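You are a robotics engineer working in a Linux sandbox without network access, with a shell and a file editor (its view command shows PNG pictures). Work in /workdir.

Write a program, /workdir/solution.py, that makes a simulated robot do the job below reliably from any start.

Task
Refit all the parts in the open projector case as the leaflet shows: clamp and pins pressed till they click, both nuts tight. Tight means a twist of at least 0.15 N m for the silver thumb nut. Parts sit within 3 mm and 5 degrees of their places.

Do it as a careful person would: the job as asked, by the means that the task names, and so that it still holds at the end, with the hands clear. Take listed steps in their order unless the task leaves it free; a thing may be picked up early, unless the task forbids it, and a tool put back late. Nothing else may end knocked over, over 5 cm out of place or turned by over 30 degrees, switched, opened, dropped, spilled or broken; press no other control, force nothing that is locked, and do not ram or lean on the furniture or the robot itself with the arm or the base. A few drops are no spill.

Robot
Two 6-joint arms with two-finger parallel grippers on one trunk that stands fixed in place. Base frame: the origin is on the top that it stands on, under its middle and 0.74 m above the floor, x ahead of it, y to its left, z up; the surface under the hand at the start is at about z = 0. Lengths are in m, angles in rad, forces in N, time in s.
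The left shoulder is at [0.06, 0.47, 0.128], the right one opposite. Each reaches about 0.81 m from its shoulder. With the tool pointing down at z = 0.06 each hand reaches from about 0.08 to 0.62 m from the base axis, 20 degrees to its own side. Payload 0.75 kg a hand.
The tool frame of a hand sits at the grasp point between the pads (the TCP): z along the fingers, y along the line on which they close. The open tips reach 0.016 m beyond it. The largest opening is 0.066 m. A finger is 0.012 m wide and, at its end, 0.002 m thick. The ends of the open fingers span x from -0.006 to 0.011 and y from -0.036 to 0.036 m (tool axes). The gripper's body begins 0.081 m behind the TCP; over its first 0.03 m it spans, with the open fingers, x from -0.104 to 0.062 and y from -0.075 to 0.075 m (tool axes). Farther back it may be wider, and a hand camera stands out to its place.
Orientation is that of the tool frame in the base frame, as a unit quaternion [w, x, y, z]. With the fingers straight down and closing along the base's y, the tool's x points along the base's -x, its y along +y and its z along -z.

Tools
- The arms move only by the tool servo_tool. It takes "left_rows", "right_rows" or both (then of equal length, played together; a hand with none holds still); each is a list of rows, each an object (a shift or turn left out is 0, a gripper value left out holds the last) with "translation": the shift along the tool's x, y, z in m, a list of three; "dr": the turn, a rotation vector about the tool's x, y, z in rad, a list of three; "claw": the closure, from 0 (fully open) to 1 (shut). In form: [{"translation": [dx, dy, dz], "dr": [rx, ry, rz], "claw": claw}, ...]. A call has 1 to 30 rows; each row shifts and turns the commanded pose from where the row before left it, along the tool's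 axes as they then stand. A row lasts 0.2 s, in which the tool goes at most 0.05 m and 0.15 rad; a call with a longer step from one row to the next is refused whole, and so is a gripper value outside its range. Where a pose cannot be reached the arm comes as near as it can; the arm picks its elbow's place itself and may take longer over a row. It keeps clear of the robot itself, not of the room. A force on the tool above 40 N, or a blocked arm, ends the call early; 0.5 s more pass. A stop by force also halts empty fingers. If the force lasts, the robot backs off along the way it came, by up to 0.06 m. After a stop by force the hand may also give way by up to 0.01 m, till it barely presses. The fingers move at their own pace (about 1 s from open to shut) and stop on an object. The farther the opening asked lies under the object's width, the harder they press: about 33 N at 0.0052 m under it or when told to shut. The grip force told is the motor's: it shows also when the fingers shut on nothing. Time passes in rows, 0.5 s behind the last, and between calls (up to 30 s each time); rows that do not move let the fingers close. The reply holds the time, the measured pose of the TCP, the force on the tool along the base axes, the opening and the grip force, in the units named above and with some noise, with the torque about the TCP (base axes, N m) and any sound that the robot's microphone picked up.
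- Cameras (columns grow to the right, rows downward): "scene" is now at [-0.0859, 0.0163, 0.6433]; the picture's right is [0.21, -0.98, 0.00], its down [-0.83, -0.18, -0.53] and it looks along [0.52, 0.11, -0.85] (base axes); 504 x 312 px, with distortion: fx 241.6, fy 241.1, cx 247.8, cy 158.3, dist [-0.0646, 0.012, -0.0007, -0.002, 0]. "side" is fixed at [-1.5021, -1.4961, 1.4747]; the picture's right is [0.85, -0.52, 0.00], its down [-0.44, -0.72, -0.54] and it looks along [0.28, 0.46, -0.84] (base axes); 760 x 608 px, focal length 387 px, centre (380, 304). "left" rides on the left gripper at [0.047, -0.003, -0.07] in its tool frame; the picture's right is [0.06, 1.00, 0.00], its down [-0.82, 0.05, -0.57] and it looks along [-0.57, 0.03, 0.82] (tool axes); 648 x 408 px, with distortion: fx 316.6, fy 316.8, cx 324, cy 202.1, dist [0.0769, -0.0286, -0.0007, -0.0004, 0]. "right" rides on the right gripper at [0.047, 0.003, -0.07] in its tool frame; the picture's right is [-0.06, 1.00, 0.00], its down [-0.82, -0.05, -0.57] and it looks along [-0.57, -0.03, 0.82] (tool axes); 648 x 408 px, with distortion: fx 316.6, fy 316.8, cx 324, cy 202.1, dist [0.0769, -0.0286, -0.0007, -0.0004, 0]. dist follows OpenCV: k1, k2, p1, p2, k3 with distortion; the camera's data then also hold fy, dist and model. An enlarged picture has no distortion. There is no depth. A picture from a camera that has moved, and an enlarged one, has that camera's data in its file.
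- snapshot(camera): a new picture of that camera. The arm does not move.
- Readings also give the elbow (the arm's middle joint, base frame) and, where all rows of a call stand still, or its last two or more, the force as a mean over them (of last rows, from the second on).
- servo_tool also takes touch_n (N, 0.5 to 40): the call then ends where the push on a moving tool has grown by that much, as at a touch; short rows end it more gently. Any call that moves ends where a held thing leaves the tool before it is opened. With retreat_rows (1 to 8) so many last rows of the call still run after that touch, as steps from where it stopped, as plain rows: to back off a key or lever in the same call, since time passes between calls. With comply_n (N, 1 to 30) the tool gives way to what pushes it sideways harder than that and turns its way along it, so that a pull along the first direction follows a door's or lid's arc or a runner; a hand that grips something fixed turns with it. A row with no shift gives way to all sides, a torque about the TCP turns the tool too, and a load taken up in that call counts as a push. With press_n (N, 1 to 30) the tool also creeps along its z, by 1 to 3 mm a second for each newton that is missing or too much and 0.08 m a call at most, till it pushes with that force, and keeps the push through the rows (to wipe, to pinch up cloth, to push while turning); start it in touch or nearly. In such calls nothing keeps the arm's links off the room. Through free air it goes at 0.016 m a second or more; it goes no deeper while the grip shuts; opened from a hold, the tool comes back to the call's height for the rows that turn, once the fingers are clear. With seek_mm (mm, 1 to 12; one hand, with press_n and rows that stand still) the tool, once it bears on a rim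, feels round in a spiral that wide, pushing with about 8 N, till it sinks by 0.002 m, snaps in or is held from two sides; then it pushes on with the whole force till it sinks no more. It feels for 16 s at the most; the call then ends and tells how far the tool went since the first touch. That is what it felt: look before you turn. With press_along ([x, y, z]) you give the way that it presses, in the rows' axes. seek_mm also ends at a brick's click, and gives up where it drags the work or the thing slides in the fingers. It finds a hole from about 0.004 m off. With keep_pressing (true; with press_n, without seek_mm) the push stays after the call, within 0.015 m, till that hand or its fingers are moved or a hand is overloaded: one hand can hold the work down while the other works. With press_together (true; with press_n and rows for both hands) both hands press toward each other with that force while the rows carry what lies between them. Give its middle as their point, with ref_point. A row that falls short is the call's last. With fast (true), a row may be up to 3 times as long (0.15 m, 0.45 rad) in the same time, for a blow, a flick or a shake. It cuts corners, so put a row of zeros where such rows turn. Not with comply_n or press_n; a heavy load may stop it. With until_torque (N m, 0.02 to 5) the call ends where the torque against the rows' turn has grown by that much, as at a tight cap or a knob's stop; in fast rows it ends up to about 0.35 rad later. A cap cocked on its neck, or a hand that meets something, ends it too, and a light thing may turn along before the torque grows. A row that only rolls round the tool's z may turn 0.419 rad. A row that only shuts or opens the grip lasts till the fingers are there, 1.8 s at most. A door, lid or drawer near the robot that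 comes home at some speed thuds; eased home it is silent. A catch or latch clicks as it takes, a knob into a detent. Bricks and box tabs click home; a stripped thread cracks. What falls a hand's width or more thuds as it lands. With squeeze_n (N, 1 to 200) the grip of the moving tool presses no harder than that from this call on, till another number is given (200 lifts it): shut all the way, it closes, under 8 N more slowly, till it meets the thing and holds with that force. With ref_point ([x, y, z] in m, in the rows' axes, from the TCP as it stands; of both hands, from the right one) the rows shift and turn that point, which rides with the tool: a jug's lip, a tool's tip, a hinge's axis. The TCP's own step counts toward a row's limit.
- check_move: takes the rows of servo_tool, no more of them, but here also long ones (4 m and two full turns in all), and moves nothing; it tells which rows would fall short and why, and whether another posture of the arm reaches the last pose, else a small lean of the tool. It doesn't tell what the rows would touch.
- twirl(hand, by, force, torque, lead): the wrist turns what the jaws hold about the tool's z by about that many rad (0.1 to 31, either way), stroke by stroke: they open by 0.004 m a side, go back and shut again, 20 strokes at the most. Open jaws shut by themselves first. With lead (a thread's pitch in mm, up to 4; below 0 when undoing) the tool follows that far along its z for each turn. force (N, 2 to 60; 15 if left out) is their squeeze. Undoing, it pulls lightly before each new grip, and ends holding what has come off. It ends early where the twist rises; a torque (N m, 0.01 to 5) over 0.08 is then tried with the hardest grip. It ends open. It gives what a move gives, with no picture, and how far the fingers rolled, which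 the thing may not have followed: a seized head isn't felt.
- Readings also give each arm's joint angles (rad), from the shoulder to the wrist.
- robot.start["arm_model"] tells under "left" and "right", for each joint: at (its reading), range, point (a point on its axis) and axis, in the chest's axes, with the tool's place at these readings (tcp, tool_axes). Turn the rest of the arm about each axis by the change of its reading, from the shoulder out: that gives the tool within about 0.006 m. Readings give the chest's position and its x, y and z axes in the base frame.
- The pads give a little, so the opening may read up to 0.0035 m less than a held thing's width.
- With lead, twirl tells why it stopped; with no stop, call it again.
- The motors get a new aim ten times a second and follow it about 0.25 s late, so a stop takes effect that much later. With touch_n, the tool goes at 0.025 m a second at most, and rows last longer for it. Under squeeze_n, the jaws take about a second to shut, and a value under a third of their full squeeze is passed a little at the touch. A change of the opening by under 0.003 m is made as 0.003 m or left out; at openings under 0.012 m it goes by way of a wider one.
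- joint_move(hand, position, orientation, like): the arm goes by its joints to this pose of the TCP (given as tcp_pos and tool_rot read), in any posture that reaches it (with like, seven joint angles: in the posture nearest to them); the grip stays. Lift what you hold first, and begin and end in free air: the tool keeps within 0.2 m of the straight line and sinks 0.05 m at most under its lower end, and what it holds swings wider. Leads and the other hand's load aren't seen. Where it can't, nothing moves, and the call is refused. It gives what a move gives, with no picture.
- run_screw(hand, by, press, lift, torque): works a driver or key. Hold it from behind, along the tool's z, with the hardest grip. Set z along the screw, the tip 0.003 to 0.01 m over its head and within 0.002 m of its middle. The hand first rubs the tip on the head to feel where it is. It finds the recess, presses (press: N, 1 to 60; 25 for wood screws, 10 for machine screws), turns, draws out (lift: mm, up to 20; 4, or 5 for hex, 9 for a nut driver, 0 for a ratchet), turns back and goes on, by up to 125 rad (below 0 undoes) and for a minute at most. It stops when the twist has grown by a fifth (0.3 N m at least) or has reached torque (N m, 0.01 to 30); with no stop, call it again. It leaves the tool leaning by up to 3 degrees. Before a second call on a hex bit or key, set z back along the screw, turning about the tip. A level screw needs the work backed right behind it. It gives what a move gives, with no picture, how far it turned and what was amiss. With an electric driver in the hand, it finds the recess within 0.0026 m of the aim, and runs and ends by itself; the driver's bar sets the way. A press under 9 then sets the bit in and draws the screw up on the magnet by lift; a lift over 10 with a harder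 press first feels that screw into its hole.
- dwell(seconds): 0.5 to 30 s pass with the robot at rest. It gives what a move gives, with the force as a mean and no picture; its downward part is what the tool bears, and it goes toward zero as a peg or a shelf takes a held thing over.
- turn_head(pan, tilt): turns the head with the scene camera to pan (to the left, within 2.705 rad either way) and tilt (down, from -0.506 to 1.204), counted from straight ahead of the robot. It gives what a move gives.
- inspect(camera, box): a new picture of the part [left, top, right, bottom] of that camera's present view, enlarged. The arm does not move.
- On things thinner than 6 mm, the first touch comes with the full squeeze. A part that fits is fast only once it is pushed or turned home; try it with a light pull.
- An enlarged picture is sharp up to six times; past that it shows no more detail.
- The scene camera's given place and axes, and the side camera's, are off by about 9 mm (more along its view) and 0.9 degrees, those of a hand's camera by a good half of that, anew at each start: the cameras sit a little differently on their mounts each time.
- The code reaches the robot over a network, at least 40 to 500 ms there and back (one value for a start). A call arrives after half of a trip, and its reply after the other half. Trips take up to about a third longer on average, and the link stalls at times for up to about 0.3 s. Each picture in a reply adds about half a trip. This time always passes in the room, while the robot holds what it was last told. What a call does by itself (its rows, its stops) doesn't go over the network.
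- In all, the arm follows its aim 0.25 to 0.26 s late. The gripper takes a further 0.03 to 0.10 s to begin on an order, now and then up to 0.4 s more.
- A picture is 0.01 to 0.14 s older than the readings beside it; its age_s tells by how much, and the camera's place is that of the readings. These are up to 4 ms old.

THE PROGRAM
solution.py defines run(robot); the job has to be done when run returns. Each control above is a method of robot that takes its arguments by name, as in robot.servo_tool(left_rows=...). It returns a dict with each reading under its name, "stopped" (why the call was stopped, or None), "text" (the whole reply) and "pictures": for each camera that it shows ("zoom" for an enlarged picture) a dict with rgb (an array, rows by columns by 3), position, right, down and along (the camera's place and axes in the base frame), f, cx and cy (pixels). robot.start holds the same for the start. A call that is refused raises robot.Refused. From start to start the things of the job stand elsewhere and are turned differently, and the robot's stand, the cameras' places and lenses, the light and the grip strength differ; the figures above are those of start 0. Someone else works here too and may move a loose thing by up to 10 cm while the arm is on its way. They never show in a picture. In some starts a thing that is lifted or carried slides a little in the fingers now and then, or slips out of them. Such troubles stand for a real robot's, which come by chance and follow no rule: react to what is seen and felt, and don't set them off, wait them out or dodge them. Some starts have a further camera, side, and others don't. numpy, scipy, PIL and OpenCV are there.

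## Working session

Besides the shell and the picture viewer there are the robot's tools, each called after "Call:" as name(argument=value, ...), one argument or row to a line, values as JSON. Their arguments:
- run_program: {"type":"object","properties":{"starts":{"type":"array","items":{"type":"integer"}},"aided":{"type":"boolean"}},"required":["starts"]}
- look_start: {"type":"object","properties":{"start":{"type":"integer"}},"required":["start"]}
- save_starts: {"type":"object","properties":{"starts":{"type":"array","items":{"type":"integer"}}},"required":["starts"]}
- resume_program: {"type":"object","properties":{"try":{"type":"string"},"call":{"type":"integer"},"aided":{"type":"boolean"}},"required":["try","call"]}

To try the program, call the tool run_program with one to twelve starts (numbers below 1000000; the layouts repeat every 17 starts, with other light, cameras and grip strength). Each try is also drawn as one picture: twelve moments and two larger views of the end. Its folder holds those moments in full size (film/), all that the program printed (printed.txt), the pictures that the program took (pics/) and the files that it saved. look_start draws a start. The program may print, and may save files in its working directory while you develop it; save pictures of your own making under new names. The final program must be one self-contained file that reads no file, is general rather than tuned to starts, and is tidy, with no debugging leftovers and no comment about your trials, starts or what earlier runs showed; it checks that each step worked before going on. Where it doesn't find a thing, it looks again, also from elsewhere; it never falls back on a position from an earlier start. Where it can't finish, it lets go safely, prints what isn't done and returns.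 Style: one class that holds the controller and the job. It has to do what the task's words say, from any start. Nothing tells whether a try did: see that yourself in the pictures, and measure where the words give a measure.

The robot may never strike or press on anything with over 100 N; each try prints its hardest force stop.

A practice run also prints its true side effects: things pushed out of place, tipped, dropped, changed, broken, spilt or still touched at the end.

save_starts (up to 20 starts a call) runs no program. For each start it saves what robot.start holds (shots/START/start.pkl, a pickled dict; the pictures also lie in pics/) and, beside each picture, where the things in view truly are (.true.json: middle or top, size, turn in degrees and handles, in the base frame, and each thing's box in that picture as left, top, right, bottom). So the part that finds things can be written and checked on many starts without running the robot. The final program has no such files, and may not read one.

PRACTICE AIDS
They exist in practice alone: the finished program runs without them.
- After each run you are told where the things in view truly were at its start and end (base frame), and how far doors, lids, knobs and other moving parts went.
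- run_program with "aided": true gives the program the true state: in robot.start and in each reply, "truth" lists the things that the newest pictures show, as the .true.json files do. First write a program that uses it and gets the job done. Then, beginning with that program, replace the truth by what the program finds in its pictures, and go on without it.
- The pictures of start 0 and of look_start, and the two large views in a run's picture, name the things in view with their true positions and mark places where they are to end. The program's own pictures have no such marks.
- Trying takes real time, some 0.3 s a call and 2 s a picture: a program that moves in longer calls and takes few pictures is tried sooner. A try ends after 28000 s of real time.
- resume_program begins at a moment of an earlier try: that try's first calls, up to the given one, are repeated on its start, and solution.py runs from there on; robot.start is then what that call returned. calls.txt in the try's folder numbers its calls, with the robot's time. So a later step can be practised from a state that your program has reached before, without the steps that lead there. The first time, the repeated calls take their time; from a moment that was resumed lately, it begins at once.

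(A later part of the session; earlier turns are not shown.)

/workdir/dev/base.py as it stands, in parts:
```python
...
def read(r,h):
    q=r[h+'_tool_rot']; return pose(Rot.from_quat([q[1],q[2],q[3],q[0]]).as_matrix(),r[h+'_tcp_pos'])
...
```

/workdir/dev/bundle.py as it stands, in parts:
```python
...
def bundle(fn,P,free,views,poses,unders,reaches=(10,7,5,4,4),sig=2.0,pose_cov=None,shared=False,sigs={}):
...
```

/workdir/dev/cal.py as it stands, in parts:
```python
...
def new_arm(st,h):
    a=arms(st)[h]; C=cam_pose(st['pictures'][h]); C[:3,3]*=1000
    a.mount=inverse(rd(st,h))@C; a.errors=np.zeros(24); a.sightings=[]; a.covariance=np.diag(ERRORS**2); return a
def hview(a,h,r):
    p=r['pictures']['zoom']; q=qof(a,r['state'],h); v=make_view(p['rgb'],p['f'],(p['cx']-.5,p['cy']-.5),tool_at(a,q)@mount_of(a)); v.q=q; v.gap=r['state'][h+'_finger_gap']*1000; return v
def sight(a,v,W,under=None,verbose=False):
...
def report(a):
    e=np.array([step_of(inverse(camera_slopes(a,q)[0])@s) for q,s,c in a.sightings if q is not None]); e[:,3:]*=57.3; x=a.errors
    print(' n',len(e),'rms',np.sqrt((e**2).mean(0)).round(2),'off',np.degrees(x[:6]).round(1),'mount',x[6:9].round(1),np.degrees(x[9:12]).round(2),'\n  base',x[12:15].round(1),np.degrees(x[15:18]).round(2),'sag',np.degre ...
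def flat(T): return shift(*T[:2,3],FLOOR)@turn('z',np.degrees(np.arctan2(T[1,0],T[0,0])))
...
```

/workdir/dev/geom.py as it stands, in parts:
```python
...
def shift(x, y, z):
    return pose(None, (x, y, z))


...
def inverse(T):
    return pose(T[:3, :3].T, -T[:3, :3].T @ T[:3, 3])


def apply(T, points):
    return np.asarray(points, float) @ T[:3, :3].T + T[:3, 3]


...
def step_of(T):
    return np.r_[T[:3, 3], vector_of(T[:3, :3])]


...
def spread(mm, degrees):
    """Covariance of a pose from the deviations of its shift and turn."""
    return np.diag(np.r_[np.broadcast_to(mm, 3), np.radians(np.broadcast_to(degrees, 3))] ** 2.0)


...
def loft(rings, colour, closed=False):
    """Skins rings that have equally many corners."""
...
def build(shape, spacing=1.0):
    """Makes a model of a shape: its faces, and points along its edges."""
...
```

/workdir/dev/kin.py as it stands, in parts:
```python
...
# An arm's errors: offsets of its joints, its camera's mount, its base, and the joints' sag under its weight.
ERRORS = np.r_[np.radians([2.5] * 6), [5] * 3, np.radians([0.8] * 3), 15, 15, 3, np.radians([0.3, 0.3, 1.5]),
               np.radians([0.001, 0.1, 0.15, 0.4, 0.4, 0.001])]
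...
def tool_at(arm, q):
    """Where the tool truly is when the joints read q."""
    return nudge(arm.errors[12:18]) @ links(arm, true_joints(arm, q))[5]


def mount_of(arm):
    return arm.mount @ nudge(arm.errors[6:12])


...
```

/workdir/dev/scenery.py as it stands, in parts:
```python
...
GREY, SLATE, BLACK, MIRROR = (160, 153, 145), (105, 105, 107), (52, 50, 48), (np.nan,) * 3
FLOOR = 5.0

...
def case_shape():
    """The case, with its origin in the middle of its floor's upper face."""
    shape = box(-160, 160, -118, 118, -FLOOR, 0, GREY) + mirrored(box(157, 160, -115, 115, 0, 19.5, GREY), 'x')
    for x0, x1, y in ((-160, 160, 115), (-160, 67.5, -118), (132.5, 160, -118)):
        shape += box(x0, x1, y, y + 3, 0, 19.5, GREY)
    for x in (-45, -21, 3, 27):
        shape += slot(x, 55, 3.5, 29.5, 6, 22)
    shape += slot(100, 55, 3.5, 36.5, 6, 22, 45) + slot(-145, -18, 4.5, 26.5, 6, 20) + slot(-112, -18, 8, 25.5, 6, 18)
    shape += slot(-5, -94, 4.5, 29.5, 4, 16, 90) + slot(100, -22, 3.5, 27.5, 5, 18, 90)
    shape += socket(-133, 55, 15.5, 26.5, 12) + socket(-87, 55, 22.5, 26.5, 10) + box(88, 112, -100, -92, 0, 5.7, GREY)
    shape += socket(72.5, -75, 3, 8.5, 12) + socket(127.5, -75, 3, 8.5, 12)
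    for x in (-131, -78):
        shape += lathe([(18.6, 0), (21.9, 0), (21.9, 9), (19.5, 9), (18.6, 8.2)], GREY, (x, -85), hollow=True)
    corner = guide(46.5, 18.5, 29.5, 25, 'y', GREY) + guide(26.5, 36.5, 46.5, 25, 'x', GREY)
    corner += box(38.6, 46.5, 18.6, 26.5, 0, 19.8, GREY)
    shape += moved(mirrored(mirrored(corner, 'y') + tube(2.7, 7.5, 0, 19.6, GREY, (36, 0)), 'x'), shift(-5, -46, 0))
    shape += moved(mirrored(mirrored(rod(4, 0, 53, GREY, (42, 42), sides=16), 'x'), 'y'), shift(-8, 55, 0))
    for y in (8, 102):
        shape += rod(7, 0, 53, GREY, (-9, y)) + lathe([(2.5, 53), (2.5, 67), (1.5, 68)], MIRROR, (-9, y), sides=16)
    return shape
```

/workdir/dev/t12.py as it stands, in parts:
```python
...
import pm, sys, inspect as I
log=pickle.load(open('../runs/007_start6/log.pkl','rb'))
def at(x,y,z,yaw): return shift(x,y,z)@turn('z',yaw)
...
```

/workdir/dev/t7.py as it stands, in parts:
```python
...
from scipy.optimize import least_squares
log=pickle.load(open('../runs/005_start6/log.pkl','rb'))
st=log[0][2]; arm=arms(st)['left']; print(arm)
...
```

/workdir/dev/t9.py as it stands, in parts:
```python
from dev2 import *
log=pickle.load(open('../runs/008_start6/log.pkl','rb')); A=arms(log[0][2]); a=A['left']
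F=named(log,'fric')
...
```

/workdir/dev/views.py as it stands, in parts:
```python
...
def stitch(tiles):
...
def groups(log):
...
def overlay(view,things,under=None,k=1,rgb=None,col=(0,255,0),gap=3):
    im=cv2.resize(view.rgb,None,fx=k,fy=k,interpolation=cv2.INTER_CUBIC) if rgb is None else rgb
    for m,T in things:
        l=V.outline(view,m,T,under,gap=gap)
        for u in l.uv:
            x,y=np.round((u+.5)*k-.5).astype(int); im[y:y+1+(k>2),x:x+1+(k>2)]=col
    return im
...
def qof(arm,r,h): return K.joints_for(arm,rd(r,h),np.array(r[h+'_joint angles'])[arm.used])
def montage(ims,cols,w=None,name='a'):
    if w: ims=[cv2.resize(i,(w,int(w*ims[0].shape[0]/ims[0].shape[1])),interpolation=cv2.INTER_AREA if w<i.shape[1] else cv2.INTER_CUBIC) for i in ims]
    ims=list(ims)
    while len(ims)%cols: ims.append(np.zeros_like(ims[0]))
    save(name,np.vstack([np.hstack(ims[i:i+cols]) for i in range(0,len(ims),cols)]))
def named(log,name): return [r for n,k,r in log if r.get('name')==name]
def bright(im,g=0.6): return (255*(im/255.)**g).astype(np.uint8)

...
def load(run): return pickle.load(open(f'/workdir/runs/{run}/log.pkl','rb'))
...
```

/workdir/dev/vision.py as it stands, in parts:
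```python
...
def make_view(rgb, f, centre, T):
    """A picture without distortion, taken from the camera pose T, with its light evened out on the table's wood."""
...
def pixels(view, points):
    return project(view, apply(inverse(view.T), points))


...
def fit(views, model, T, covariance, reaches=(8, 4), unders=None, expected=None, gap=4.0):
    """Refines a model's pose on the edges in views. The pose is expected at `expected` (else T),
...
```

```bash
cd /workdir/dev; sed -i 's/^FLOOR = 5.0/FLOOR = 8.0/; s/-FLOOR, 0, GREY)/-4.8, 0, GREY)/' scenery.py
sed -i 's/\[5\] \* 3, np.radians(\[0.8\] \* 3), 15, 15, 3,/4, 4, 9, np.radians([0.7] * 3), 15, 15, 2,/' kin.py
python3 cal.py | grep base; cat > t16.py <<'E'
from cal import *
W=flat(pickle.load(open('../runs/009_start6/case.pkl','rb')))
log=load('005_start6'); A={h:new_arm(log[0][2],h) for h in ('left','right')}
for g in groups(log):
    if g[0][0]=='scene': continue
    r=dict(g[0][1],pictures={'zoom':stitch([x[1]['pictures']['zoom'] for x in g])}); p=r['pictures']['zoom']
    k=316/p['f']; r['pictures']['zoom']=dict(p,rgb=cv2.resize(p['rgb'],None,fx=k,fy=k,interpolation=cv2.INTER_AREA),f=p['f']*k,cx=p['cx']*k,cy=p['cy']*k)
    sight(A['left'],hview(A['left'],'left',r),W)
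report(A['left'])
l7=load('007_start6'); l8=load('008_start6')
for r in named(l7,'fingers')[:2]: sight(A['left'],hview(A['left'],'left',r),W,verbose=True)
a=A['right']; rr=sight(a,hview(a,'right',named(l8,'grip')[0]),W,verbose=True)
for r in named(l7,'barrel')+named(l7,'cover'): sight(a,hview(a,'right',r),W,verbose=True)
report(a)
pickle.dump((W,A),open('../runs/007_start6/cal.pkl','wb'))
# side and front view on a tool grid
ims=[]; G1,G2=named(l8,'grip'),named(l8,'grip2')
for i,plane in ((0,'side'),(2,'front'),(10,'front')):
    r=dict(G1[i],pictures={'zoom':stitch([G1[i]['pictures']['zoom'],G2[i]['pictures']['zoom']])}); v=hview(a,'right',r)
    T=tool_at(A['left'],qof(A['left'],r['state'],'left')); eye=apply(inverse(T),v.T[:3,3]); print(eye.round())
    s=5; Z,X=np.mgrid[-120:25:1/s,-62:66:1/s]
    P=np.stack([X,np.full_like(X,34*np.sign(eye[1])),Z],-1) if plane=='side' else np.stack([np.full_like(X,10*np.sign(eye[0])),X,Z],-1)
    im=bright(cv2.remap(v.rgb,pixels(v,apply(T,P)).astype(np.float32),None,cv2.INTER_CUBIC),.55)
    im[((np.round(X*s)%(10*s)==0)&(np.round(Z*s)%4==0))|((np.round(Z*s)%(10*s)==0)&(np.round(X*s)%4==0))]=(0,0,255); im[(np.abs(X)<.1)|(np.abs(Z)<.1)]=(255,0,0)
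    ims.append(im)
montage(ims,3)
E
python3 t16.py
```

```text
  base [-11.5 -11.   -0.4] [ 0.07  0.06 -1.16] sag [-0.   -0.03  0.01  0.04]
  base [ 1.5 -3.9 -1. ] [-0.35 -0.04 -0.46] sag [ 0.03 -0.   -0.1  -0.05]
  base [11.1 10.9 -0.6] [0.09 0.01 0.78] sag [0.04 0.   0.01 0.  ]
  base [ 3.6  7.1 -1.8] [ 0.05 -0.18 -0.28] sag [0.   0.   0.14 0.02]
  base [-0.9 -1.1  0.1] [ 0.03  0.02 -0.17] sag [ 0.05 -0.01 -0.04 -0.01]
  base [-8.3 -7.  -0. ] [ 0.02 -0.37  0.54] sag [ 0.    0.   -0.07  0.01]
 n 16 rms [0.15 0.33 0.16 0.11 0.05 0.06] off [ 0.5  0.4 -0.3 -2.5  1.5  1.4] mount [ 2.9 -2.1  3.5] [ 0.2  -0.2  -0.35] 
  base [ 1.8 -9.7 -0.2] [ 0.22 -0.1  -0.44] sag [-0.   -0.05  0.02 -0.03]
  sd 2.4 score 0.48 n 1961 [ 0.2 -0.3 -0.1] [ 0.11 -0.13 -0.03]
  sd 2.3 score 0.47 n 1952 [-0.1 -0.4  0. ] [ 0.01  0.02 -0.05]
  sd 72.2 score 0.73 n 2327 [-3.  -5.6  3.6] [-0.51  0.21  0.79]
  sd 19.9 score 0.23 n 289 [ -8.4 -17.7   6.7] [ 2.36  0.49 -0.  ]
  sd 25.0 score 0.24 n 721 [ -4.8 -11.6 -15. ] [ 1.02 -0.92 -0.39]
  sd 44.1 score 0.22 n 231 [-5.2  8.1 12.8] [ 0.19 -0.86  0.44]
  sd 25.7 score 0.08 n 818 [19.6 37.3 32.1] [-3.81 -0.17  0.89]
  sd 7.9 score 0.50 n 665 [-2.4 -4.4  0.4] [0.34 0.   0.39]
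  sd 10.1 score 0.30 n 722 [3.2 5.9 4.2] [0.24 0.27 0.05]
  sd 24.9 score 0.69 n 183 [-1.6  0.1 -2. ] [-0.47  0.15 -0.1 ]
  sd 6.5 score 0.50 n 154 [ 1.   0.6 -0.6] [ 0.05 -0.08  0.12]
  sd 5.1 score 0.58 n 158 [-1.  -1.4 -1.8] [-0.03 -0.16 -0.1 ]
  sd 3.0 score 0.54 n 457 [0.1 0.6 0.9] [-0.01 -0.09  0.02]
  sd 3.0 score 0.60 n 526 [0.  0.9 0.8] [ 0.27 -0.08 -0.14]
 n 7 rms [0.56 0.86 0.91 0.26 0.07 0.14] off [-0.6  0.1  0.4  1.1  1.1 -0.5] mount [-1.4 -2.4 12.9] [-0.22 -0.2  -0.15] 
  base [ 3.  -7.6 -0.7] [-0.05 -0.26 -0.08] sag [ 0.01 -0.07 -0.24 -0.26]
[  -4. -307.  -91.]
[-307.    3.  -95.]
[308.  -5. -94.]
```

View /workdir/v/a.png

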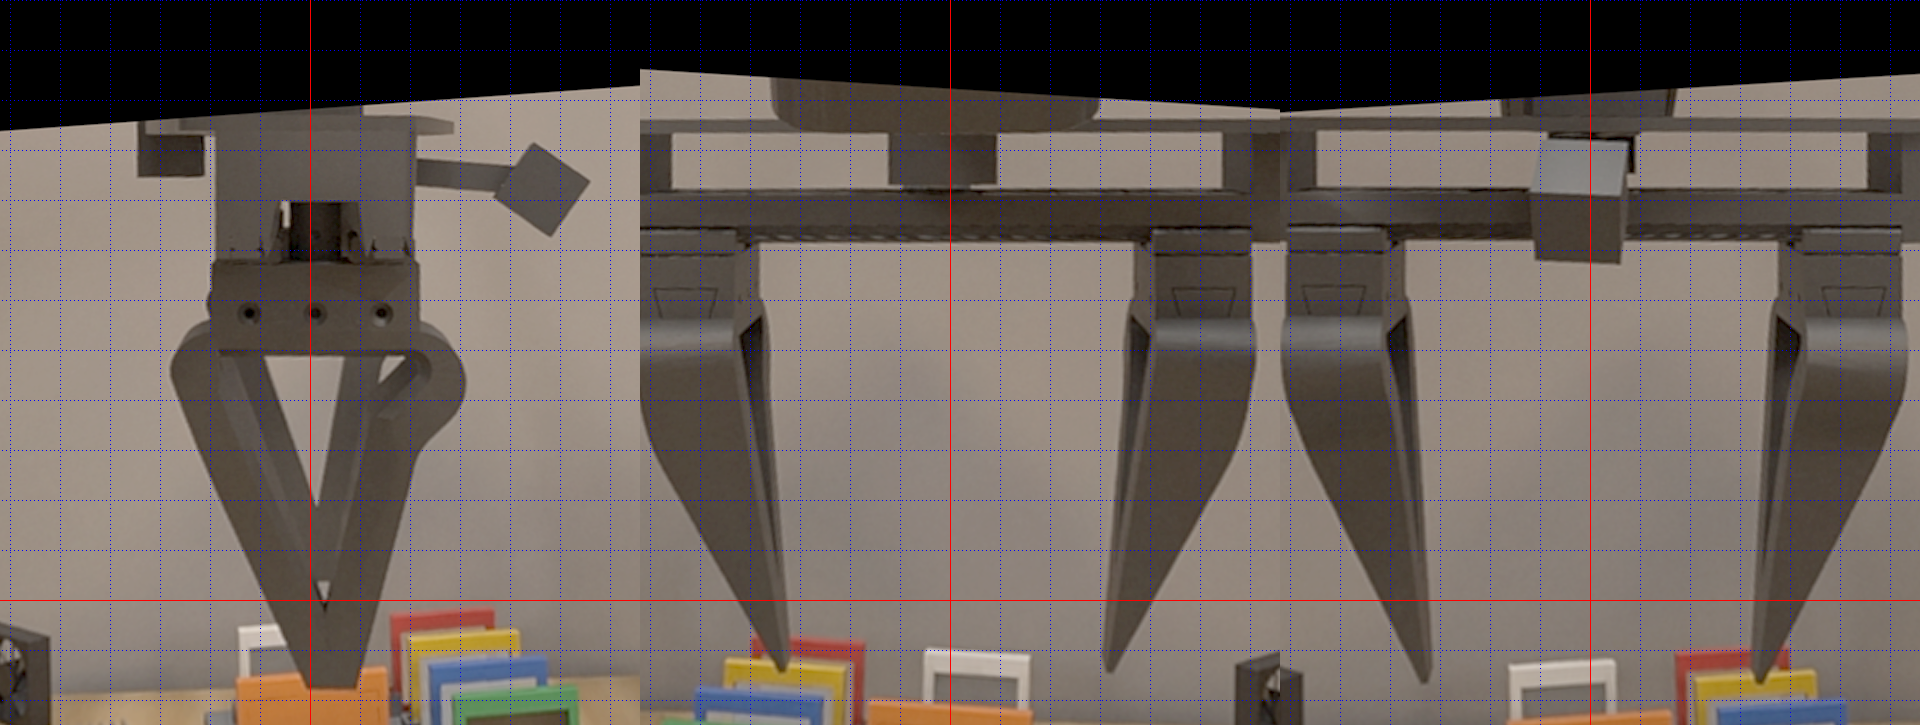

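```bash
cd /workdir/dev; cat > t17.py <<'E'
from cal import *
from bundle import bundle
import inspect as I
F=(48,42,36)
def finger(zt=16.5,tz=0,xa=-2,xb=9,sa=.42,sb=.27,si=.045,t0=1.5,so=.5,hx=3,hz=0,ha=.42,hb=.27,y0=0,zb=-27,xc=30,zc=-40,yc=28):
    yi=lambda z:y0+(zt-z)*si; yo=lambda z:min(y0+t0+(zt-z)*so,yc)
    A=lambda z:xa-(zt-z)*sa; B=lambda z:xb+(zt-z)*sb
    sec=lambda a,b,z:[(a,yi(z),z),(b,yi(z),z),(b,yo(z),z),(a,yo(z),z)]
    s=loft([sec(A(zt),B(zt),zt),sec(A(hz),B(hz),hz)],F)
    s+=loft([sec(A(z),hx-(hz-z)*ha,z) for z in (hz,-33,-50)],F)
    s+=loft([sec(hx+(hz-z)*hb,B(z),z) for z in (hz,zb)]+[sec(xc-8,xc,zc),sec(xc-8,xc,-48)],F)
    return s
W,A=pickle.load(open('../runs/007_start6/cal.pkl','rb')); l7=load('007_start6'); l8=load('008_start6')
MY=np.diag([1.,-1,1,1]); MX=np.diag([-1.,1,1,1])
def both(p,C,gap):
    c=np.array([p['cx']-.5,p['cy']-.5]); sh=shift(0,-gap/2,0)
    return [make_view(p['rgb'],p['f'],c,sh@C),make_view(p['rgb'][:,::-1].copy(),p['f'],(p['rgb'].shape[1]-1-c[0],c[1]),sh@MY@C@MX)]
own=[]
for r in named(l7,'fingers')[:4]: own+=both(r['pictures']['zoom'],mount_of(A['left']),r['state']['left_finger_gap']*1000)
ext=[]
for g1,g2 in list(zip(named(l8,'grip'),named(l8,'grip2'))):
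    r=dict(g1,pictures={'zoom':stitch([g1['pictures']['zoom'],g2['pictures']['zoom']])}); v=hview(A['right'],'right',r)
    T=tool_at(A['left'],qof(A['left'],r['state'],'left'))
    if r['state']['left_finger_gap']>.03: ext+=both(r['pictures']['zoom'],inverse(T)@v.T,r['state']['left_finger_gap']*1000)
P={k:v.default for k,v in I.signature(finger).parameters.items()}
sl={k:.03 for k in('sa','sb','si','so','ha','hb')}
free=[k for k in P if k not in('tz',)]
P,po=bundle(finger,P,free,own,[np.eye(4)]*len(own),[None]*len(own),reaches=(12,10,8,6,4,4),sig=.7,pose_cov=spread(.001,.001),shared=True,sigs=sl)
m=build(finger(**P),.3)
for v in own: r=fit([v],m,np.eye(4),spread(1,1),(6,4)); print('%.2f'%r.score,apply(r.T,(3.5,0,16))-(3.5,0,16),np.degrees(step_of(r.T)[3:]).round(1))
ims=[overlay(v,[(m,np.eye(4))],rgb=bright(v.rgb,.45),gap=3) for v in (own[0],own[1],own[4],own[5])]
for v in (ext[1],ext[2],ext[4],ext[5],ext[6]):
    c=pixels(v,np.array([0,0,-20.])); v2=make_view(cv2.warpAffine(v.rgb,np.array([[2,0,324-2*c[0]],[0,2,204-2*c[1]]]),(648,408),flags=cv2.INTER_CUBIC),v.f*2,(v.centre-c)*2+(324,204),v.T)
    r=fit([v2],m,np.eye(4),spread(2,.1),(12,8,5)); print('ext',apply(r.T,(3.5,0,16))-(3.5,0,16))
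    ims.append(overlay(v2,[(m,r.T)],rgb=bright(v2.rgb,.5)))
montage([cv2.resize(i,(648,408)) for i in ims],3); print({k:round(float(v),3) for k,v in P.items()})
E
python3 t17.py
```

```text
reach 12 score 0.213 2420
reach 10 score 0.245 2390
reach 8 score 0.253 2391
reach 6 score 0.292 2404
reach 4 score 0.310 2425
reach 4 score 0.319 2405
zt=17.98? xa=-2.76? xb=8.00 sa=0.26 sb=0.20 si=0.06 t0=-0.15? so=0.49 hx=3.18 hz=-4.53? ha=0.44 hb=0.23 y0=0.46 zb=-24.38 xc=28.62 zc=-37.53 yc=28.45?
0.51 [-0.1991  0.0759 -0.1565] [-0.7 -0.4  0.4]
0.50 [ 0.3411  0.1372 -0.2793] [-0.3 -0.1  0.8]
0.46 [-0.139  -0.146  -0.1093] [0.3 0.2 0.4]
0.43 [ 0.2768 -0.088   0.0529] [0.3 0.2 0. ]
0.39 [-0.5327 -0.0982  0.8099] [ 0.8  0.3 -0.1]
0.38 [-0.0707  0.0457  1.1786] [ 1.   0.9 -0.2]
0.37 [-0.0588 -0.4132 -0.3995] [ 1.   0.1 -0.7]
0.28 [0.33   0.1446 0.1542] [-0.1  0.2  0.6]
ext [ 0.8165  1.2016 -0.356 ]
ext [0.2946 0.868  0.4092]
ext [ 0.5972  0.4633 -1.9508]
ext [ 1.9896  2.6992 -1.2529]
ext [-0.0622 -1.2892  0.5147]
{'zt': 17.977, 'tz': 0.0, 'xa': -2.764, 'xb': 8.003, 'sa': 0.265, 'sb': 0.2, 'si': 0.061, 't0': -0.146, 'so': 0.487, 'hx': 3.178, 'hz': -4.533, 'ha': 0.441, 'hb': 0.226, 'y0': 0.458, 'zb': -24.382, 'xc': 28.615, 'zc': -37.534, 'yc': 28.454}
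```

View /workdir/v/a.png

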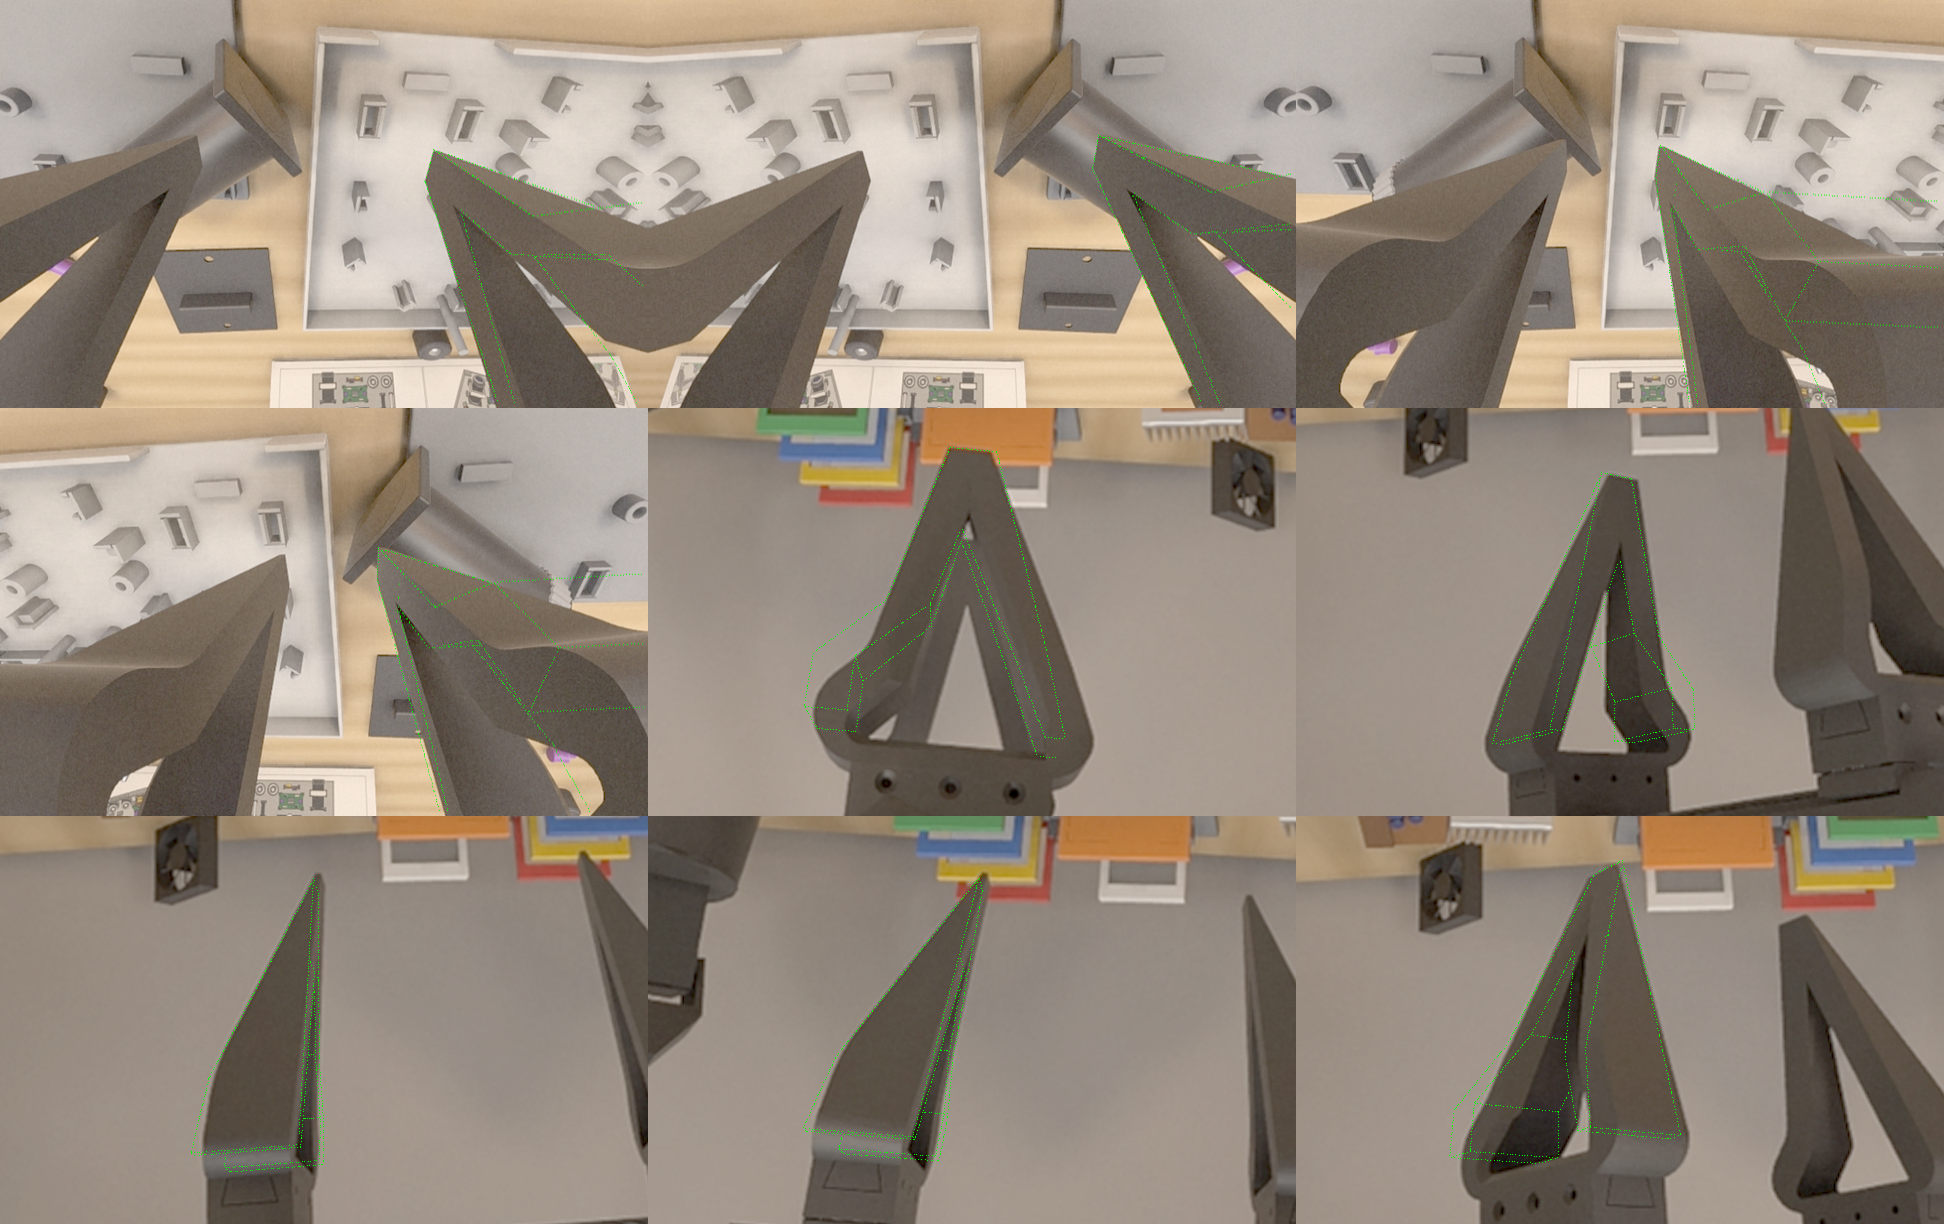

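```bash
cd /workdir/dev; python3 - <<'E'
s=open('t17.py').read()
s=s.replace("xa=-2,xb=9,sa=.42,sb=.27,si=.045,t0=1.5,so=.5,hx=3,hz=0,ha=.42,hb=.27,y0=0,zb=-27,xc=30,zc=-40,yc=28","xa=-2,xb=8.5,sa=.37,sb=.22,si=.045,t0=1.8,so=.42,hx=2.5,hz=-1,ha=.37,hb=.22,y0=0,zb=-34,xc=27,zc=-44,yc=25,ym=23")
s=s.replace("yo=lambda z:min(y0+t0+(zt-z)*so,yc)","yo=lambda z:y0+t0+(zt-z)*so if z>-35 else yc")
s=s.replace("sec(xc-8,xc,-48)","sec(xc-8,xc,-52)").replace("(hz,-33,-50)","(hz,-33,-52)")
a=s.index("free=["); b=s.index("m=build")
s=s[:a]+'''free=[k for k in P if k not in('tz','ym','zt','y0')]
E2=[]
for v in ext:
    c=pixels(v,np.array([0,0,-15.])); E2.append(make_view(cv2.warpAffine(v.rgb,np.array([[1.5,0,160-1.5*c[0]],[0,1.5,150-1.5*c[1]]]),(320,300),flags=cv2.INTER_CUBIC),v.f*1.5,(v.centre-c)*1.5+(160,150),v.T))
P,po=bundle(finger,P,free,E2,[np.eye(4)]*len(E2),[None]*len(E2),reaches=(9,6,4,4,3),sig=.7,pose_cov=spread(1,.3),sigs=sl)
print(np.mean([step_of(T) for T in po],0))
P,po=bundle(finger,P,free+['y0'],own,[np.eye(4)]*len(own),[None]*len(own),reaches=(9,6,4,4),sig=.06,pose_cov=spread(.6,.3),shared=True,sigs={k:.002 for k in sl})
print(step_of(po[0])); T0=po[0]
'''+s[b:].replace("[(m,np.eye(4))]","[(m,T0)]")
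open('t17.py','w').write(s)
E
python3 t17.py | grep -v ^reach
```

```text
xa=-1.71? xb=8.00? sa=0.37 sb=0.19 si=0.10 t0=1.36 so=0.45 hx=1.95? hz=-0.72 ha=0.37 hb=0.18 zb=-37.35 xc=26.70? zc=-46.40 yc=25.86
[-0.1073  0.1024  0.6281  0.0054 -0.0039  0.0068]
xa=-1.72 xb=8.18 sa=0.37 sb=0.20 si=0.10 t0=1.36 so=0.45 hx=1.88 hz=-0.82 ha=0.37 hb=0.18 zb=-37.39 xc=26.60 zc=-46.51 yc=25.80 y0=0.06
[ 0.0962 -0.0368  0.3943  0.0028 -0.0015  0.0048]
0.73 [ 0.1403 -0.2569  0.058 ] [-0.   0.3 -0.5]
0.71 [0.436  0.035  0.2967] [ 0.1  0.3 -0.1]
0.69 [-0.0781 -0.2089  0.3799] [-0.   0.1 -0.2]
0.67 [ 0.3005 -0.0562  0.5441] [0.2 0.2 0. ]
0.56 [ 0.0942 -0.2085  0.1891] [ 0.1  0.1 -0.1]
0.58 [ 0.3813 -0.0086  0.3858] [0.3 0.2 0.4]
0.53 [ 0.0578 -0.2313 -0.3221] [ 0.1 -0.4  0.3]
0.52 [ 0.3396 -0.0079  0.6647] [0.2 0.3 0.2]
ext [ 1.0902 -4.1628  2.7465]
ext [ 0.6521 -0.7219  0.8077]
ext [-1.1753 -1.0976  0.3281]
ext [-1.8149  0.8021  0.1854]
ext [ 0.4636 -1.0169  0.4922]
{'zt': 16.5, 'tz': 0.0, 'xa': -1.719, 'xb': 8.182, 'sa': 0.365, 'sb': 0.198, 'si': 0.102, 't0': 1.361, 'so': 0.447, 'hx': 1.877, 'hz': -0.819, 'ha': 0.365, 'hb': 0.178, 'y0': 0.061, 'zb': -37.395, 'xc': 26.6, 'zc': -46.514, 'yc': 25.796, 'ym': 23.0}
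```

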